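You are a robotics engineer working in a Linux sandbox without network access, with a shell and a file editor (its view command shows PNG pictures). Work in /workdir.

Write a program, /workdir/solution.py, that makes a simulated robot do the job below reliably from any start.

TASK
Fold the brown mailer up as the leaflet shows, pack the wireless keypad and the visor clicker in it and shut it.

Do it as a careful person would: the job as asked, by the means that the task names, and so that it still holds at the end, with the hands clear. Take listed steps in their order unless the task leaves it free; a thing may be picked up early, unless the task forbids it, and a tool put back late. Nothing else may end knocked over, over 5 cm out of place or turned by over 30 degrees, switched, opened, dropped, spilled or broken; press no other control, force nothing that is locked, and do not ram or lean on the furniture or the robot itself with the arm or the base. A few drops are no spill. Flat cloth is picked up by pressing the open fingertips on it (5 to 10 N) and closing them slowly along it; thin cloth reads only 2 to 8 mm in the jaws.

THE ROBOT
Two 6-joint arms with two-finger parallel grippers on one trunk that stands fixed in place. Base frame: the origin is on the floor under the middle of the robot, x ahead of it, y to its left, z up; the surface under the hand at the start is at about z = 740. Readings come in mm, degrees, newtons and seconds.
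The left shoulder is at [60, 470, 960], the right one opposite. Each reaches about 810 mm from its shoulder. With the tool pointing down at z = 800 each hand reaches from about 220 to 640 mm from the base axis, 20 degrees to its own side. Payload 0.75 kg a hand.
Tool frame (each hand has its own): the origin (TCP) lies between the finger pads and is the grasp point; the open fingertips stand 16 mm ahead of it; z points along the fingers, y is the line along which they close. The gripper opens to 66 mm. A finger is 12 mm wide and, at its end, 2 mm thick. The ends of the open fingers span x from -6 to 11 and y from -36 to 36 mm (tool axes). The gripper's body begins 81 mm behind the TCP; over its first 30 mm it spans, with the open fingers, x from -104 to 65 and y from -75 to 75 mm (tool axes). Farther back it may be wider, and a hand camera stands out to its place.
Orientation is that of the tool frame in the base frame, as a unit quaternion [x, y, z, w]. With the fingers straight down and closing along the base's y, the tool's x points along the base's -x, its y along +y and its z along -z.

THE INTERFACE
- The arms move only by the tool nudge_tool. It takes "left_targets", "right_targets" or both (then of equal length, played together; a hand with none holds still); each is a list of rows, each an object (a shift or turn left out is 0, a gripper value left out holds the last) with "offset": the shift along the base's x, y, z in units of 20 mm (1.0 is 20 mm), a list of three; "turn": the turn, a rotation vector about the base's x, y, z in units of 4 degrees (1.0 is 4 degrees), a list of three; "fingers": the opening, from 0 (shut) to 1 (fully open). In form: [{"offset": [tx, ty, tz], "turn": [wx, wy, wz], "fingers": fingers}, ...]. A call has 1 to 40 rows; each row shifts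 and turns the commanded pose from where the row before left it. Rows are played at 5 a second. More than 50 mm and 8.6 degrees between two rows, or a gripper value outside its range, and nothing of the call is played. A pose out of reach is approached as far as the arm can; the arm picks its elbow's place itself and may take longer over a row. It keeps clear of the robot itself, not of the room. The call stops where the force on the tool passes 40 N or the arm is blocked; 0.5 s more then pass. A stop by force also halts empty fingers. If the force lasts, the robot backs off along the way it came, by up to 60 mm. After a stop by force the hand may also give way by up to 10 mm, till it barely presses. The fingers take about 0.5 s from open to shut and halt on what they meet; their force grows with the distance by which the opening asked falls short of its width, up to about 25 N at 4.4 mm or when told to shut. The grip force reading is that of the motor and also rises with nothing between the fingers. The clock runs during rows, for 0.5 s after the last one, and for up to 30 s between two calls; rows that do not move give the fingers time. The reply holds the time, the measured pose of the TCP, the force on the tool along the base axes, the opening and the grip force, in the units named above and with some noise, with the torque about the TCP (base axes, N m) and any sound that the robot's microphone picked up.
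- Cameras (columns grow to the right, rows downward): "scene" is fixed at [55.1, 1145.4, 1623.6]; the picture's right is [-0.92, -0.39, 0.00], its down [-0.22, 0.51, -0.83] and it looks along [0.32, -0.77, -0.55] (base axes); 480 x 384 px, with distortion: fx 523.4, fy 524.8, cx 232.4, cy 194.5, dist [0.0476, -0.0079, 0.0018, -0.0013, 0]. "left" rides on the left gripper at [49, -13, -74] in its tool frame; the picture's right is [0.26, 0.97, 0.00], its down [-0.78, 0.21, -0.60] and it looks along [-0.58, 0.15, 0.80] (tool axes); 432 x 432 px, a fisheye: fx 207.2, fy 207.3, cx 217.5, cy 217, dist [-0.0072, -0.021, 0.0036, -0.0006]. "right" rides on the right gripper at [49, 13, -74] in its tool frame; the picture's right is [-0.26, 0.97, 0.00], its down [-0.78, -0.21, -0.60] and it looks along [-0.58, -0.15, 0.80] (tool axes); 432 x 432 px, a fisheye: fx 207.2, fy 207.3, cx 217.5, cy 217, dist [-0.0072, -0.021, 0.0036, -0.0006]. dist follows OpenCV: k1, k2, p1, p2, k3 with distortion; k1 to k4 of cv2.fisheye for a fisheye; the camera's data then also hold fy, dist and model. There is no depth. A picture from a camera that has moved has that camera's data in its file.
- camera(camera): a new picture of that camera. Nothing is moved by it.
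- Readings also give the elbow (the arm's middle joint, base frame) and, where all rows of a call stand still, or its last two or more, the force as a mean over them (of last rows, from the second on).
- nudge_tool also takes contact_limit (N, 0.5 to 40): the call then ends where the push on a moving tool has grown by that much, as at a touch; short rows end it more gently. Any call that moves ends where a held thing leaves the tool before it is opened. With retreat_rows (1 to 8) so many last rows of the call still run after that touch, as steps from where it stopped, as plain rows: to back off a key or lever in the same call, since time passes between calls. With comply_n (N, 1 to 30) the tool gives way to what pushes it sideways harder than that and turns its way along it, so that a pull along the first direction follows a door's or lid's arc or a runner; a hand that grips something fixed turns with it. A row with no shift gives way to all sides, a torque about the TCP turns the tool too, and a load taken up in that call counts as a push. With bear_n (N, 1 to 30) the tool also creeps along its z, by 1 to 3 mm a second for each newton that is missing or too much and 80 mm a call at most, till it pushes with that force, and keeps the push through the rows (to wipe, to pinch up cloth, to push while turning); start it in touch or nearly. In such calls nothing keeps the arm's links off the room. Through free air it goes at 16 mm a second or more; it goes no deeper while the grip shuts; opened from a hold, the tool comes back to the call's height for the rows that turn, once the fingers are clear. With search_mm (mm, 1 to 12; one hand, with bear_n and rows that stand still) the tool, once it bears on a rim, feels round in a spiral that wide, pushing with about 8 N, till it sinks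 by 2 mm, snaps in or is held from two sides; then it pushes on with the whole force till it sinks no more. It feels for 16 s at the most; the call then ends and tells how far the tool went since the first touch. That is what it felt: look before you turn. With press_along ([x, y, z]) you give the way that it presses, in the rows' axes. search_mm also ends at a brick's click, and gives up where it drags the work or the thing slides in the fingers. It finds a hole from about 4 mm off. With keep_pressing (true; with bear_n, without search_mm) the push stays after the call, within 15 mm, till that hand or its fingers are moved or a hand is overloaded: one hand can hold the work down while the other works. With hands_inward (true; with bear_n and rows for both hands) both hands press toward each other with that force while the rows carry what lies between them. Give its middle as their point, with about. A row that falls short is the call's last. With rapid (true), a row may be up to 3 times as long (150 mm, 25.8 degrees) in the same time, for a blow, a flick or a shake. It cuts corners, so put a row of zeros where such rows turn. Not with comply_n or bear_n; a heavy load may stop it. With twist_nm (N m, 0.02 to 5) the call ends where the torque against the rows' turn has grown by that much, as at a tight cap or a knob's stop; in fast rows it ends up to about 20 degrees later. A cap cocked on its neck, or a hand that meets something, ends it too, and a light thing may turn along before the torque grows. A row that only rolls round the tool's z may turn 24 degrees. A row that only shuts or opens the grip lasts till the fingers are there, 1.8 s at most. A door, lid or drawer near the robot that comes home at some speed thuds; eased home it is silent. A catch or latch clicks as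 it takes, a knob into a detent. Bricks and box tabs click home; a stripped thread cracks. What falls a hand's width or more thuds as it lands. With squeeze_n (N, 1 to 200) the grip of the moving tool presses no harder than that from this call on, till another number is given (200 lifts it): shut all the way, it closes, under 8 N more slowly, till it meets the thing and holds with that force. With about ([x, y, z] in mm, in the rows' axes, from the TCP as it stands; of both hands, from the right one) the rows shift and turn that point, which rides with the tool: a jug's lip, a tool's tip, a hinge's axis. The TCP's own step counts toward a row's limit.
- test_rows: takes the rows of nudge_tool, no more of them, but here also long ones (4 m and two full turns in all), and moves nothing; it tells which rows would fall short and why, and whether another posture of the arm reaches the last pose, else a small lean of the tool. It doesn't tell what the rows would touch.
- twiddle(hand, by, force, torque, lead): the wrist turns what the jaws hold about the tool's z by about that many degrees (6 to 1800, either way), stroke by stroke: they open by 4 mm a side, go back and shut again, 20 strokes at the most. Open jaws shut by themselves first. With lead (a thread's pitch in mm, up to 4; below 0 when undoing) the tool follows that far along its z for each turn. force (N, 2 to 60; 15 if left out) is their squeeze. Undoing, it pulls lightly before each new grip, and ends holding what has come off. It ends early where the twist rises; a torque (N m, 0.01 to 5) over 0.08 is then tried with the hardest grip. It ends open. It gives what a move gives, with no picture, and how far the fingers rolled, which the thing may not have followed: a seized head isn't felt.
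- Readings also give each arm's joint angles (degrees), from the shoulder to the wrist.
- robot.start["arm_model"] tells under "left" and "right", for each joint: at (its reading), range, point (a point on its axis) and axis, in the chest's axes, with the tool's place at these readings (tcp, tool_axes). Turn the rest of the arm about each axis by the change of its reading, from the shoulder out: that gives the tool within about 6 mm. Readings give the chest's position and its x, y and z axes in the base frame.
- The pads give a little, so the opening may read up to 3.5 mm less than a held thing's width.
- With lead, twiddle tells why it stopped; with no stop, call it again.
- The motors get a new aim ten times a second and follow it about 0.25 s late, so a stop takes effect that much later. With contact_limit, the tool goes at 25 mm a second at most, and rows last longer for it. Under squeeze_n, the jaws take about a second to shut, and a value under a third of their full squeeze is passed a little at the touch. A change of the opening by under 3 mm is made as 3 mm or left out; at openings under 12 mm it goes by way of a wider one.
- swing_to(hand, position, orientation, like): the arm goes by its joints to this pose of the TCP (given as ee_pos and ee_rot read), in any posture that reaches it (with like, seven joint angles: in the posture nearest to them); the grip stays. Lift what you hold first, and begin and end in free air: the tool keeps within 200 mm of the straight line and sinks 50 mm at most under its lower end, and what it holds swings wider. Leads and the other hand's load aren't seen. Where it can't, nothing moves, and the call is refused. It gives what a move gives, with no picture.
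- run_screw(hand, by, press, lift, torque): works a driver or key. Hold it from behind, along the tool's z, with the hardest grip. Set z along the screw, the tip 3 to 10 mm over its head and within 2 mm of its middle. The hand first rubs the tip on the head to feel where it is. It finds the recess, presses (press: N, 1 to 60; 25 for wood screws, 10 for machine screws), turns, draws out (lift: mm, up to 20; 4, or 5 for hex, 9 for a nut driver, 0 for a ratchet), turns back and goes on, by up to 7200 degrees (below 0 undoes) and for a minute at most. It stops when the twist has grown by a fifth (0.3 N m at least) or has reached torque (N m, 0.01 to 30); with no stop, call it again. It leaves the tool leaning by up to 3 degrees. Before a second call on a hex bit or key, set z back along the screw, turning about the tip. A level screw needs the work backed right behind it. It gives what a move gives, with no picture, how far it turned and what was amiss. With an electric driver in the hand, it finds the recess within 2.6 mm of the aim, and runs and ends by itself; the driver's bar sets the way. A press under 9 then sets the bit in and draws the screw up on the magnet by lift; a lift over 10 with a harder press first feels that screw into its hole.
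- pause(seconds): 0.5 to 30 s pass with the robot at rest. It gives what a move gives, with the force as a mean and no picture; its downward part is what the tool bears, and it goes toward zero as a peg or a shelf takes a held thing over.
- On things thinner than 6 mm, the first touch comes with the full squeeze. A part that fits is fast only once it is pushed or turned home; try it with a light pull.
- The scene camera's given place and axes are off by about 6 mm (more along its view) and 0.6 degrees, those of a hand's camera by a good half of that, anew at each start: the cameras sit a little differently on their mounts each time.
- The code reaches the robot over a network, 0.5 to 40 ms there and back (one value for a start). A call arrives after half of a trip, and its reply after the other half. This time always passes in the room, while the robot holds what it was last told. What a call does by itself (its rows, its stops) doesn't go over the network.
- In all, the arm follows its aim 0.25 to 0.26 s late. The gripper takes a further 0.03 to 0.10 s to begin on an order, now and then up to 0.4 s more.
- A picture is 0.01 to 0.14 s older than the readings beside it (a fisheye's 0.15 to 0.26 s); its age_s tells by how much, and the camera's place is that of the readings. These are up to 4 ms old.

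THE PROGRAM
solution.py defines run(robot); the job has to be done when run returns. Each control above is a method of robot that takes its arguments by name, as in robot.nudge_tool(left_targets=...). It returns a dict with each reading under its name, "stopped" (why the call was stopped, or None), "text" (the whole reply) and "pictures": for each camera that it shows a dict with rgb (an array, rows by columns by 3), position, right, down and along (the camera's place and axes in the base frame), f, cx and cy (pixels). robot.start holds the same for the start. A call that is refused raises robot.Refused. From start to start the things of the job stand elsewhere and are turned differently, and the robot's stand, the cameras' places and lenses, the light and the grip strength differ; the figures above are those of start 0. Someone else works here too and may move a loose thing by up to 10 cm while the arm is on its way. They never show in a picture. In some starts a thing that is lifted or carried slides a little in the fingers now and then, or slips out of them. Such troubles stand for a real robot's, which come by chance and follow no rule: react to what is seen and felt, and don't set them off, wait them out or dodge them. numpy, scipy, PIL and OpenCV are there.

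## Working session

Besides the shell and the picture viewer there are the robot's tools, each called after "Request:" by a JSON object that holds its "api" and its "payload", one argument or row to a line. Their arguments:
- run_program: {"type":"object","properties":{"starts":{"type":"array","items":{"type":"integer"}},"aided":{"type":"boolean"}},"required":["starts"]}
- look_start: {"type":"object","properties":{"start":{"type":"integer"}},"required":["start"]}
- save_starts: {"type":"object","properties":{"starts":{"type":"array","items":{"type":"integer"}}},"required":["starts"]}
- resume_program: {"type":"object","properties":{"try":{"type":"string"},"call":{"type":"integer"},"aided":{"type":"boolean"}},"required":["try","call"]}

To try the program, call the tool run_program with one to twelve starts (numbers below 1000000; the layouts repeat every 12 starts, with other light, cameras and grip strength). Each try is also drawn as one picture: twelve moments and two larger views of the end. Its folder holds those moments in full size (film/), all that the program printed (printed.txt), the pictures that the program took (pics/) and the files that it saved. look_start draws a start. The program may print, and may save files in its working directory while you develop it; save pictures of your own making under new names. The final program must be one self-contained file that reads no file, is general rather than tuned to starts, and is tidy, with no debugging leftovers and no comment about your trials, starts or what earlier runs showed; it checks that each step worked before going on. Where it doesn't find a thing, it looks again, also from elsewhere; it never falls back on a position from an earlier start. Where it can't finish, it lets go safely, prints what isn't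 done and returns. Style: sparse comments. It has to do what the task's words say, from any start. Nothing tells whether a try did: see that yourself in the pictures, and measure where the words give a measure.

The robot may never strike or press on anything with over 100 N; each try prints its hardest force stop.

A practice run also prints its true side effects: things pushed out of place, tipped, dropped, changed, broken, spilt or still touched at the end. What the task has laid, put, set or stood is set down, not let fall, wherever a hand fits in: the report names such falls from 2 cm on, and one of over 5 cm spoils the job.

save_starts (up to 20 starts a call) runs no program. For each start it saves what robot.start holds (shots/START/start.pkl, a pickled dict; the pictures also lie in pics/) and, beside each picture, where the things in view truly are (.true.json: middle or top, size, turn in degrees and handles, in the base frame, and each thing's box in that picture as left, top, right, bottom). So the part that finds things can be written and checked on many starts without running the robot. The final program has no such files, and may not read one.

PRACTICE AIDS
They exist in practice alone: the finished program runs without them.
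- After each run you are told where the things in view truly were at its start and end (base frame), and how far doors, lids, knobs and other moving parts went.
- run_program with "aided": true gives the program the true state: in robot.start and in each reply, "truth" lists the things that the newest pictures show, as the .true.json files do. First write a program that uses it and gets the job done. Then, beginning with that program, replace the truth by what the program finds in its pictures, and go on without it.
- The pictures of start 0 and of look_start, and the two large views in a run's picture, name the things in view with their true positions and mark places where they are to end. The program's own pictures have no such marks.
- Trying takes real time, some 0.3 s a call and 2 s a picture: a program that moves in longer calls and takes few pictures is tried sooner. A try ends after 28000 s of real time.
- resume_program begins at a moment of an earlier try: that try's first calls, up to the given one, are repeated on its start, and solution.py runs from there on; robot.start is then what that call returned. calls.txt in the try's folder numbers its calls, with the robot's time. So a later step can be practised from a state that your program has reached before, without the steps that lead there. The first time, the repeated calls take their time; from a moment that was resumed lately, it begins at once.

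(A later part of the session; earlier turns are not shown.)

```bash
cd /workdir && wc -l src/*
```

```text
   194 src/a_geom.py
    82 src/b_model.py
   135 src/c_fit.py
   269 src/d_arms.py
    45 src/e_calib.py
    96 src/f_shape.py
    97 src/g_world.py
   259 src/h_touch.py
   148 src/i_find.py
   137 src/j_look.py
   271 src/k_move.py
   290 src/l_fold.py
    97 src/m_pack.py
   149 src/m_shut.py
    86 src/z_run.py
  2355 total
```

```bash
cd /workdir && cat src/l_fold.py
```

```text
# ------------------------------------------------------ folding the walls

# An ear's angle, and the tilt, heading and roll of the finger that pushes it.
EARS = {"right back ear": np.array([(0, 52, 175, 40), (145, 46, 158, 40)], float),
        "right front ear": np.array([(-45, 28, 198, 66), (30, 50, 177, 66)], float)}
CREEP = 8  # seconds for which a crease is held so that it keeps more of its bend


class Builder(Mover):
    """Steps two to five of the leaflet."""

    bending, curled, locked = (), (), ()

    def wait(self, seconds):
        self.hands.wait(seconds)

    def begin(self, hand, *creases):
        """Notes which creases a hand is about to bend, and brings the mailer back if it has drifted."""
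        self.employ(hand)
        self.bending = [self.named(name) for name in creases]
        for _ in range(2):
            if self.astray(self.spot):
                self.park(*HANDS)
                try:
                    self.move_to(self.spot)
                except Trouble as trouble:
                    print("The mailer stays where it is:", trouble)
                    break
        self.employ(hand)

    def move_to(self, target):
        """Slides the mailer, by a finished side wall if it has one."""
        H = self.hands
        if not self.locked:
            self.slide([between(self.M, target, t) for t in np.linspace(0, 1, 17)])
            return self.see()

        def grip(tilt, slant):
            return tip_at(np.array([85.0, -12, 44]), rot(1, tilt) @ rot(0, slant) @ lean(0, 180, -90))

        hand = min(self.locked, key=lambda h: SIDE[h] * self.M[1, 3])
        self.employ(hand)
        T = grip(*self.choose(hand, stances((0,), (12, 20, 28)), lambda *s: [(grip(*s), {})], 40.0))
        self.reach(hand, shifted(T, 30 * UP), 15 * UP, 40.0)
        self.go(hand, [T])
        if 6 < H.grip(hand, 0.0) < 16:
            H.joint_path(hand, [target @ inv(self.M) @ self.placed(T)])
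            self.M = target
            self.go(hand, [shifted(T, 2 * UP), T])
            H.settle(hand, 1.5, 2)
        H.grip(hand, 40.0)
        self.go(hand, [shifted(T, 55 * UP)])
        self.see()

    def lift(self, stroke, creases, high, tries=3):
        """Hooks a flap up till it stays off the table. Returns whether it does."""
        for _ in range(tries):
            self.hook(*stroke)
            self.see(*creases)
            if high():
                return True
            if self.astray(self.spot, 14, 4.5):
                raise Trouble("the mailer has slipped")
        return False

    def back_wall(self):
        H, hand, creases = self.hands, "right", ("back", "right back ear")
        self.begin(hand, *creases)
        if self.angle("back") < 64:
            self.hold(55, -30, 43, 89, 38)
            self.see()
            if self.angle("back") < 5.5 and not self.lift(BACK_HOOK, creases, lambda: self.angle("back") > 5.5):
                raise Trouble("the back wall does not lift")
            first = max(self.angle("back") - 20, 0)
            T, z = fork_pose(first, 66, 146, 44), 0.0
            self.reach(hand, shifted(T, 0 if first else 9 * UP), (25, 0, 0) if first else 40 * UP, 66.0)
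            if not first:
                H.touch(hand)
                z = max(self.fingertip(hand, -UP)[2], -3) + 1.5
            self.go(hand, [shifted(T, (z + 1) * UP)] + [shifted(fork_pose(first, 66, x, 44), z * UP) for x in (140, 72)], 5)
            for low, high, opening in ((first + 10, 70, 66), (70, 112, 9), (112, 130, 30)):
                H[hand].opening, angles = opening, np.linspace(low, high, 7)
                self.go(hand, [fork_pose(a, opening) for a in angles], 8, [arc_point(0, (0, 1, 0), a + 90, a / 18) for a in angles])
            self.wait(CREEP)
            T = fork_pose(75, 30)
            self.go(hand, [fork_pose(a, 30) for a in (115, 100, 85)] + [T, shifted(T, (0, 12, 0)), shifted(T, (80, 15, 35))])
            self.angles["back"] = 73.0
            self.see(*creases)
            self.let_go(self.holder)
        if self.angle("back") < 64:
            raise Trouble("the back wall does not stay up")

    def front_wall(self):
        hand, crease, way, stance = "right", (60, -HALF_Y, 0), (0, -1, 0), (-11, -90)
        creases = "front", "left front ear", "right front ear"
        self.begin(hand, *creases)
        if self.angle("front") < 14:
            self.hold(-50, -8, 43, -9, 228)
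            self.see()
            if not self.lift(FRONT_HOOK, ["front"], lambda: self.angle("front") > 14):
                raise Trouble("the front wall does not lift")
            self.let_go(self.holder)

        def opening(angle):
            return float(np.interp(angle, (100, 130), (66, 30)))

        def shove(angle):
            return shove_pose(crease, way, stance, angle, WALL, min(16, angle / 2.5), 14, opening(angle))

        if self.angle("front") < 78:
            self.begin(hand, *creases)
            self.hold(-15, 33, 30, 37, 140)
            self.see("front")
            forth, back = np.linspace(self.angle("front"), 160, 22), np.arange(160, 69, -10)
            self.reach(hand, shifted(shove(forth[0]), (0, -9, 0)), 30 * UP, 66.0)
            self.go(hand, [shove(a) for a in forth], 8, [arc_point(0, way, a + 90, min(a / 20, 6)) for a in forth], [opening(a) for a in forth])
            self.wait(CREEP)
            self.go(hand, [shove(a) for a in back] + [hook_pose(crease, way, stance, 75, 85, pitch=15)], 8, None, [opening(a) for a in back] + [66])
            self.angles.update(zip(creases, (95.0, -40.0, -40.0)))
            self.park(*HANDS)
            self.see(*creases, "back")
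        if self.angle("front") < 78:
            raise Trouble("the front wall does not stay up")

    def ear(self, name):
        hand, table, now = self.worker, EARS[name], self.mirrored(self.angles)
        place = 123, (76.5 if "back" in name else -76.5)

        def push(angle, *change):
            R = lean(*np.add([np.interp(angle, table[:, 0], column) for column in table.T[1:]], change))
            return behind({**now, name: angle}, name, place, R)

        def face(angle):
            return unfold(np.eye(4), {**now, name: angle})[name][:3, 2]

        first = self.angle(name)
        change = self.choose(hand, stances((0, -8, -16, 8), (0, -10, 10), (0, -20, 20, -45)),
                             lambda *c: [(push(a, *c), {name: a}) for a in (first, 50, 100, 142)], 0.0, [name], 1.0)
        self.reach(hand, shifted(push(first, *change), -7 * face(first)), np.array([18, 0, 28]) - 3 * face(first))
        angles = np.linspace(first, 142, 18)
        self.go(hand, [push(a, *change) for a in angles], 8, [face(a) * max(a, 0) / 45 for a in angles])
        self.wait(CREEP)
        self.go(hand, [push(a, *change) for a in np.linspace(142, 65, 8)] + [shifted(push(65, *change), (25, 0, 25))])
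        self.angles[self.named(name)] = 84.0
        self.see(name, name.split()[1])

    def ears(self, hand):
        self.park(*HANDS)
        self.begin(hand, *EARS, "back", "front")
        for name in EARS:
            if self.angle(name) < 62:
                self.hold_middle()
                self.ear(name)
            if self.angle(name) < 62:
                raise Trouble(f"the {self.named(name)} does not stay in")

    def hold_middle(self):
        if not self.hands[self.holder].holding:
            self.hold(*((-23, -9, 11, 53, 143) if self.locked else (-18, -15, 24, 0, 177)), 20)
            self.see()

    @property
    def side(self):
        return [self.angle(name) for name in SIDE_CREASES]

    def raise_side(self):
        """Lifts the side's flap and bends it up at its foot."""
        hand = self.worker
        if edge_height(self.side) < 14 and not self.lift(SIDE_HOOK, SIDE_CREASES, lambda: edge_height(self.side) > 14):
            raise Trouble(f"the {hand} side wall does not lift")
        first = np.interp(edge_height(self.side), [edge_height(row) for row in RAISE[:3]], (0, 1, 2))
        rows = [row_at(RAISE, u) for u in np.linspace(first + 0.2, 4, 16)]
        stance = self.choose(hand, stances((0, 10, -10), (90, -90)), lambda *s: [(curl_pose(*row, None, *s), side_angles(row)) for row in rows[::5]],
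                             0.0, SIDE_CREASES, 1.0)
        T = curl_pose(*self.side, 30, None, *stance)
        self.reach(hand, shifted(T, (9, 0, -2)), (12, 0, 30))
        self.go(hand, [T] + [curl_pose(*row, None, *stance) for row in rows], 6)
        self.wait(4)
        poses = [curl_pose(*row_at(RAISE, u), None, *stance) for u in np.linspace(4, 1.7, 8)]
        self.go(hand, poses + [shifted(poses[-1], (25, 0, 0))])
        self.angles.update(self.mirrored(side_angles((48, 4, 15))))
        self.see(*SIDE_CREASES, closely=True)

    def curl_side(self):
        """Bends the narrow top of the side wall, which would else stay straight."""
        H, hand = self.hands, self.worker
        stance = self.choose(hand, stances((0, 10, -10), (90, -90)), lambda *s: [(curl_pose(*row, 15, *s), side_angles(row)) for row in CURL],
                             0.0, SIDE_CREASES, 1.0)
        self.reach(hand, shifted(curl_pose(*self.side, 48, 15, *stance), -6 * inner_face(self.side)), (45, 0, 10))
        rows = [row_at(CURL, u) for u in np.linspace(np.clip((self.side[0] - 50) / 40, 0.1, 1), 4, 17)]
        self.go(hand, [curl_pose(*row, 15, *stance) for row in rows], 4, [inner_face(row) * (4 if i < 4 else 9) for i, row in enumerate(rows)])
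        self.wait(CREEP)
        T = self.planned(H[hand].target)
        self.go(hand, [shifted(T, (12, 0, 12)), shifted(T, (60, 0, 25))], 5)
        self.angles.update(self.mirrored(side_angles((50, 34, 12))))
        self.curled += (hand,)
        self.park(*HANDS)
        self.see(*SIDE_CREASES, "back", "front", closely=True)

    def hold_upright(self):
        """Holds the mailer by its far back ear, which also pulls the back wall upright."""
        H, hand, R, first = self.hands, self.holder, lean(58, 15, 0), self.angle("back")
        T = ear_press_pose(first, R)
        self.reach(hand, shifted(T, 6 * UP), (-10, 0, 25))
        H.touch(hand)
        sunk = (at(self.planned(H[hand].T), TIP) - at(T, TIP))[2] * UP
        self.go(hand, [shifted(ear_press_pose(a, R), sunk) for a in np.linspace(first, 88, 8)], 4, [-f * UP for f in np.linspace(6, 9, 8)])
        self.angles["back"] = 90.0

    def roll_side(self):
        """Rolls the inner wall over the ears and pinches it to the outer one."""
        H, hand = self.hands, self.worker
        T, opening = roll_pose(*self.side, 14, 40)
        self.reach(hand, shifted(T, -8 * inner_face(self.side)), 15 * UP - 20 * inner_face(self.side), opening)
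        self.go(hand, [T])
        marks = [min(np.interp(sum(self.side) + 15, ROLL[:, :3].sum(1), np.arange(len(ROLL))), 1.9), 2, 3, 5]
        for low, high in zip(marks, marks[1:]):
            poses, openings = zip(*[roll_pose(*row_at(ROLL, u)) for u in np.linspace(low, high, int((high - low) * 4) + 2)[1:]])
            self.go(hand, poses, 6, None, openings)
            if high == 5:
                self.wait(CREEP)
            self.snap(f'u{high}')  # DEV
        T, wide = poses[-1], openings[-1]
        out = T[:3, 1] * np.sign(T[0, 1])
        T = shifted(T, UP * np.clip((at(H[hand].T, TIP) - at(H[hand].target, TIP))[2], -3, 8))
        for openings in (np.linspace(wide, 22, 4)[1:], (18, 14, 11)):
            self.go(hand, [shifted(T, out * (wide - o) / 2) for o in openings], 3, None, openings)
            self.snap('close')  # DEV
        H.grip(hand, 0.0)

    def seat_side(self, clicks):
        """Pushes the pinched wall down till its tabs click into their slots."""
        H, hand = self.hands, self.worker
        T = self.planned(H[hand].T)
        for squeeze, newtons in ((10, 20), (14, 29), (200, 29), (7, 16)):
            self.snap('seat')  # DEV
            if H.clicks > clicks:
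                break
            H.grip(hand, 0.0, squeeze_n=squeeze)
            self.wait(1)
            H.press(hand, newtons)
            self.wait(2)
            self.snap(f'S{squeeze} N{newtons}')  # DEV
            H.press(hand, 0)
        H.grip(hand, 40.0, squeeze_n=200)
        self.go(hand, [shifted(T, 65 * UP)])

    def pinch_side(self):
        """Takes a side wall that is rolled in already between the fingers."""
        T = tip_at(np.array([HALF_X - 4, -8, 30]), rot(0, 12) @ lean(0, 180, -90))
        self.reach(self.worker, shifted(T, (-8, 0, 45)), 15 * UP, 66.0)
        self.go(self.worker, [shifted(T, (-8, 0, 0))])
        self.go(self.worker, [T], 2, None, [20.0])
        self.hands.grip(self.worker, 0.0)

    def side_wall(self, hand):
        H = self.hands
        if self.locked:
            self.park(*HANDS)
        self.begin(hand, *SIDE_CREASES, "back")
        if hand not in self.locked:
            for tries in range(3):
                if self.side[0] < 33:
                    self.hold_middle()
                    self.raise_side()
            if self.side[0] < 33:
                raise Trouble(f"the {hand} side wall does not stay up")
            if hand not in self.curled:
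                self.hold_middle()
                self.curl_side()
            if self.locked:
                self.bear(self.holder, tip_at(np.array([-76.0, 0, 66]), lean(45, 0, -90)), 12, (-10, 0, 15))
            else:
                self.hold_upright()
            clicks = H.clicks
            self.roll_side() if sum(self.side) < 225 else self.pinch_side()
            self.seat_side(clicks)
            self.angles.update(self.mirrored(side_angles((90, 82, 98) if H.clicks > clicks else (75, 70, 60))))
            self.see(*SIDE_CREASES, closely=H.clicks == clicks)
            if H.clicks == clicks or self.side[0] < 78:
                raise Trouble(f"the {hand} side wall does not lock")
            self.locked += (hand,)
        self.bear(hand, tip_at(np.array([76.0, 0, 67]), lean(45, 180, 90)), 15, (10, 0, 15))
        H.press(hand, 27)
        self.wait(1)
        self.angles.update(self.mirrored({**side_angles((90, 93, 87)), **dict.fromkeys(EARS, 90.0)}))
        self.park(*HANDS)
        self.see("back", "front")
```

```bash
cd /workdir && cat src/h_touch.py
```

```text
# ------------------------------------------------------ touching the card
# Strokes are planned in the mailer's frame as if the right hand worked and the left one held.

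def finger_tip(R, opening, way):
    """The pad's end of the finger that stands farthest along a way."""
    return TIP + (0, opening / 2 * np.sign(R[:, 1] @ way), 0)


def arc_point(crease, way, angle, r):
    return np.asarray(crease, float) + r * (cos(angle) * np.asarray(way, float) + sin(angle) * UP)


def row_at(table, u):
    return [np.interp(u, np.arange(len(table)), column) for column in table.T]


class Folder(World):
    """Reaching for the card, holding it and pushing it."""

    worker, holder = "right", "left"

    def employ(self, hand):
        self.worker, self.holder = hand, OTHER[hand]

    @property
    def frame(self):
        return self.M @ np.diag([SIDE[self.worker], 1, 1, 1])

    def placed(self, T):
        return self.frame @ T @ np.diag([1, SIDE[self.worker], 1, 1])

    def planned(self, T):
        return inv(self.frame) @ T @ np.diag([1, SIDE[self.worker], 1, 1])

    def named(self, name):
        side, _, rest = name.partition(" ")
        return OTHER[side] + " " + rest if rest and self.worker == "left" else name

    def mirrored(self, angles):
        return {self.named(name): angle for name, angle in angles.items()}

    def angle(self, name):
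        return self.angles.get(self.named(name), 0.0)

    def rate(self, hand, steps, opening=0.0, touch=(), room=None):
        """The least clearance along steps of (pose, crease angles); the fingers may meet the touched panels."""
        arm, room, worst, last = self.hands[hand], room or self.room(hand), FAR, None
        touch = [self.named(name) for name in touch]
        path = [arm.solve(self.placed(T), 3) for T, _ in steps]
        for q, (_, angles) in zip(path, steps):
            if q is None or last is not None and np.abs(q - last).max() > 170:
                return -np.inf
            parts, frames, last = arm_parts(arm, q, opening), self.frames(**self.mirrored(angles)), q
            worst = min(worst, room(parts), gap_to(parts[:2], card_points(frames, touch)) + 3,
                        gap_to(parts[2:7], card_points(frames)) - 3, q[4], 1.5 * (163 - q[2]), 3 * (q[2] - 17))
        return worst

    def choose(self, hand, options, plan, opening=0.0, touch=(), enough=3.0):
        """The first option whose plan leaves enough room, or else the roomiest."""
        room, best, most = self.room(hand), None, -7.0
        for option in options:
            gap = self.rate(hand, plan(*option), opening, touch, room)
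            if gap > most:
                best, most = option, gap
            if gap >= enough:
                break
        if best is None:
            raise Trouble(f"the {hand} hand has no room")
        if best != options[0] or most < enough: print('  choose', hand, best, round(most, 1))  # DEV
        return best

    def reach(self, hand, T, back, opening=0.0):
        """Brings a hand exactly to a pose, from a little way back."""
        H = self.hands
        if H[hand].opening != opening:
            if H.grip(hand, opening) > opening + 1.7 and not opening:
                raise Trouble(f"the {hand} hand has caught something")
        self.travel(hand, H.joint_path(hand, [self.placed(shifted(T, back))])[0])
        H.move(hand, self.placed(T), 8)
        H.settle(hand)

    def go(self, hand, poses, step=8.0, forces=None, openings=None, brace=0.0):
        """Moves through poses, with a force exerted and an opening at each. The other hand may brace against it."""
        H, path, extras = self.hands, [], [np.r_[self.hands[hand].push, self.hands[hand].opening]]
        for i, T in enumerate(poses):
            line = H.line(hand, self.placed(T), step, path[-1] if path else None)
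            path += line
            extra = np.r_[self.frame[:3, :3] @ (np.zeros(3) if forces is None else forces[i]),
                          H[hand].opening if openings is None else openings[i]]
            extras += list(np.linspace(extras[-1], extra, len(line) + 1)[1:])
        extras = np.array(extras[1:])
        paths, pushes, mate = {hand: H.joint_path(hand, path)}, {hand: extras[:, :3]}, H[OTHER[hand]]
        if brace:
            paths[mate.hand], pushes[mate.hand] = [mate.goal] * len(path), mate.push * UP - brace * extras[:, :3] * (1, 1, 0)
        H.run(paths, 1, pushes, openings={hand: extras[:, 3]})

    def trace(self, hand, poses, openings=None, most=16.0):
        """Moves through poses one by one, pushing as hard as it takes to keep up with them."""
        arm = self.hands[hand]
        force = self.frame[:3, :3].T @ arm.push
        for i, T in enumerate(poses):
            for _ in range(3):
                arm.goal, arm.way = arm.q, np.zeros(6)
                self.go(hand, [T], 20, [force], openings and [openings[i]])
                miss = at(arm.target, TIP) - at(arm.T, TIP)
                force = force + 0.6 * self.frame[:3, :3].T @ arm.stiffness() @ miss
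                force *= min(1, most / (norm(force) + 1e-9))
                if norm(miss) < 3.5:
                    break
            if _ == 2: print('   trace', i, self.frame[:3, :3].T @ miss, force)  # DEV

    def bear(self, hand, T, newtons, back=(0, 0, 30)):
        """Sets the shut fingers on something and presses down."""
        self.reach(hand, shifted(T, 5 * UP), back)
        if not self.hands.touch(hand):
            raise Trouble(f"the {hand} hand does not feel what it is to press")
        self.hands.press(hand, newtons, True)

    def hold(self, x, y, tilt, toward, roll, newtons=19, shifts=((0, 0),), later=()):
        """Holds the mailer down by its floor, clear of where its flaps are now and will be later."""
        def plan(shift, *stance):
            return [(tip_against(np.array([x + shift[0], y + shift[1], CARD]), -UP, lean(*stance)), angles) for angles in ({}, *later)]

        options = stances(shifts, (tilt, tilt + 5, tilt - 5), (toward, toward - 10, toward + 10), (roll, roll - 15, roll + 15))
        self.bear(self.holder, plan(*self.choose(self.holder, options, plan, 0.0, ["floor"]))[0][0], newtons)

    def let_go(self, hand):
        self.hands.press(hand, 0)
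        self.hands.move(hand, shifted(self.hands[hand].target, 25 * UP), 8)

    def park(self, *hands):
        for hand in sorted(hands, key=lambda h: self.hands[h].push.any()):
            if self.hands[hand].push.any():
                self.let_go(hand)
            self.look_from(hand, self.lookout(hand))

    def look_from(self, hand, q):
        arm = self.hands[hand]
        if np.abs(arm.goal - q).max() > 4 or arm.lost:
            self.travel(hand, q, still=1)
        if arm.opening < 66 and not arm.load:
            self.hands.grip(hand, 66.0)

    def fingertip(self, hand, way):
        T = self.planned(self.hands[hand].T)
        return at(T, finger_tip(T[:3, :3], self.hands[hand].opening, way))

    def hook(self, crease, way, length, top, stance, preload):
        """Lifts a flap off the table by the friction of a finger's pad on its edge, and lets it go again."""
        H, hand, way = self.hands, self.worker, np.asarray(way, float)
        self.reach(hand, hook_pose(crease, way, stance, 0, length + 4, 7), 35 * UP, 66.0)
        down = 6 * UP * H.touch(hand, most=14)
        z = max(self.fingertip(hand, way)[2], -4)
        toward = (self.fingertip(self.holder, way) - self.fingertip(hand, way)) * (1, 1, 0)
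        skew = toward / abs(toward @ way) + way  # a push straight at the holding hand does not turn the mailer
        self.go(hand, [hook_pose(crease, way, stance, 0, r, z) for r in (length + 1, length - 2)], 2,
                [-down - 3 * way, -down + 15 * (skew - way)], brace=0.4)
        r = np.clip((self.fingertip(hand, way) - crease) @ way, length - 6, length + 2)
        angles = np.r_[np.degrees(np.array([0, 1.5, 3]) / length), np.linspace(350 / length, top, 8)]
        loads = [np.interp(a, (0, 8, 25, 60), (14, preload, preload, 0.45 * preload)) for a in angles]
        self.go(hand, [hook_pose(crease, way, stance, a, r, z) for a in angles], 6,
                [arc_point(0, way, a, -f) + f * cos(a) * skew + arc_point(0, way, a + 90, a / 18) for a, f in zip(angles, loads)], brace=0.5)
        p = self.fingertip(hand, way) - crease; print(f'  hook z {z:.1f} in {r - length:.1f} up {np.hypot(p @ way, p[2] - z) - length:.1f}', down[2])  # DEV
        T = hook_pose(crease, way, stance, 30, length + 26, z, 10)
        self.go(hand, [hook_pose(crease, way, stance, top, length + 7, z), T, shifted(T, 45 * UP)], brace=1.0)


FINGERS = surface([(Solid(*FINGER.slices, step=2.0), T) for _, T in hand_parts(np.eye(4), 0)[:2]])


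def behind(angles, name, xy, R):
    """The pose in which the shut fingers, their tip at a place of the blank, meet a panel's outer face."""
    F = unfold(np.eye(4), angles)[name]
    T = tip_at(at(F, (*xy, 0)), R)
    P = at(inv(F) @ T, FINGERS)
    return shifted(T, -F[:3, 2] * P[depth_in(PANELS[name][3], P[:, :2]) > 0, 2].max(initial=0))


def behind_edge(angle, length, pitch, depth):
    """The angle and radius of a fingertip whose face, at a pitch, bears on a flap's edge."""
    slant = min(angle + pitch, 90)
    r, lag = length - 3 - depth * sin(slant), depth * cos(slant) + CARD / 2
    return angle - heading((r, lag)), np.hypot(r, lag)


def shove_pose(crease, way, stance, angle, length, pitch=14.0, depth=14.0, opening=66.0):
    """The open hand with its outer finger behind a flap's edge."""
    return hook_pose(crease, way, stance, *behind_edge(angle, length, pitch, depth), CARD / 2, pitch, opening)


def hook_pose(crease, way, stance, angle, r, z=0.0, pitch=None, opening=66.0):
    """The open hand with its outer fingertip on an arc round a crease. A stance is a lean along the crease and a roll."""
    sideways, roll = stance
    pitch = 9 + 0.35 * min(angle, 32) if pitch is None else pitch
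    R = turn(np.cross(UP, way) * pitch) @ turn(np.multiply(way, sideways)) @ lean(0, heading(np.negative(way)), roll)
    return tip_at(arc_point(crease, way, angle, r) + z * UP, R, finger_tip(R, opening, way))


# The back wall's angle: the fork's slope against it, its slant toward the lid and how far its roll trails.
FORK = np.array([(0, 30, 0, 0), (10, 30, 0, 9), (20, 27, 0, 6), (40, 20, 8, 5), (60, 10, 14, 5), (70, 3, 18, 2),
                 (85, -6, 21, 0), (105, -8, 22, 3), (112, -8, 23, 7), (132, -13, 28, 33)], float)


def fork_pose(angle, opening=66.0, x=74.0, r=45.0):
    """The right hand, coming from the side, with one finger under the back wall."""
    slope, slant, trail = [np.interp(angle, FORK[:, 0], column) for column in FORK.T[1:]]
    along, face, across = [arc_point(0, (0, 1, 0), angle + a, 1) for a in (0, 90, 90 - trail)]
    R = aim(-cos(slope) * (sin(slant) * along + (cos(slant), 0, 0)) - sin(slope) * face, across)
    return tip_at(r * along - CARD / 2 * face + (x, HALF_Y, CARD / 2), R, finger_tip(R, opening, -face))


SIDE_CREASES = ("right outer", "right top", "right inner")

# The side wall's three creases, the tool's tilt, and the room left behind the outer wall.
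RAISE = np.array([(0, 2, 10, 30), (15, 6, 25, 30), (45, 6, 25, 33), (70, 6, 25, 36), (90, 6, 25, 40)], float)
CURL = np.array([(50, 2, 18, 48), (90, 4, 22, 45), (91, 14, 32, 42), (90, 45, 35, 38), (75, 70, 35, 34)], float)
ROLL = np.array([(50, 42, 18, 14, 40), (68, 55, 30, 14, 22), (88, 75, 32, 12, 1), (90, 86, 36, 6, -3),
                 (90, 88, 48, 0, -3), (90, 90, 56, -5, 1)], float)


def side_angles(row):
    return dict(zip(SIDE_CREASES, row))


def edge_height(row):
    return np.dot((60.8, 7, 58.7), sin(np.cumsum(row[:3])))


def inner_face(row):
    return arc_point(0, (1, 0, 0), sum(row[:3]) + 90, 1)


def curl_pose(rise, top, inner, tilt, r=None, slant=0.0, roll=90.0, y=0.0):
    """The shut hand with its leading finger on the inner wall: on its face at a radius, or else behind its edge."""
    F, R = unfold(np.eye(4), side_angles((rise, top, inner)))["right inner"], rot(1, tilt) @ rot(0, slant) @ lean(0, 180, roll)
    out = R[:, 1] * np.sign(R[0, 1])
    if r:
        lead = at(F, (156.3 + r, y, 0))
    else:
        lead = arc_point(at(F, (156.3, y, CARD / 2)), (1, 0, 0), *behind_edge(rise + top + inner, 58.7, tilt - 21, 13))
    lead += out * 2 * (out @ F[:3, 2] < 0)
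    lead[2] = max(lead[2], 5)
    return tip_at(lead, R)


def roll_pose(rise, top, inner, tilt, slack, r=48.0, slant=12.0, y=-8.0):
    """The pose and opening with one finger on the inner wall and the other behind the outer one."""
    T, F = curl_pose(rise, top, inner, tilt, r, slant, -90, y), unfold(np.eye(4), side_angles([rise]))["right outer"]
    out = T[:3, 1] * np.sign(T[0, 1])
    opening = np.clip((F[:3, 3] - at(T, TIP)) @ F[:3, 2] / min(out @ F[:3, 2], -0.01) + slack, 0, 64)
    return shifted(T, out * opening / 2), opening


def ear_press_pose(back, R, r=40.0):
    """The shut fingers lying across the sloping edge of the far back ear."""
    edge = at(unfold(np.eye(4), {"back": back, "left back ear": 88})["left back ear"], (-85 - r, 132 - 0.625 * r, CARD / 2))
    return tip_at(edge + 5.5 * UP, R, TIP - (0, 0, 12))
```

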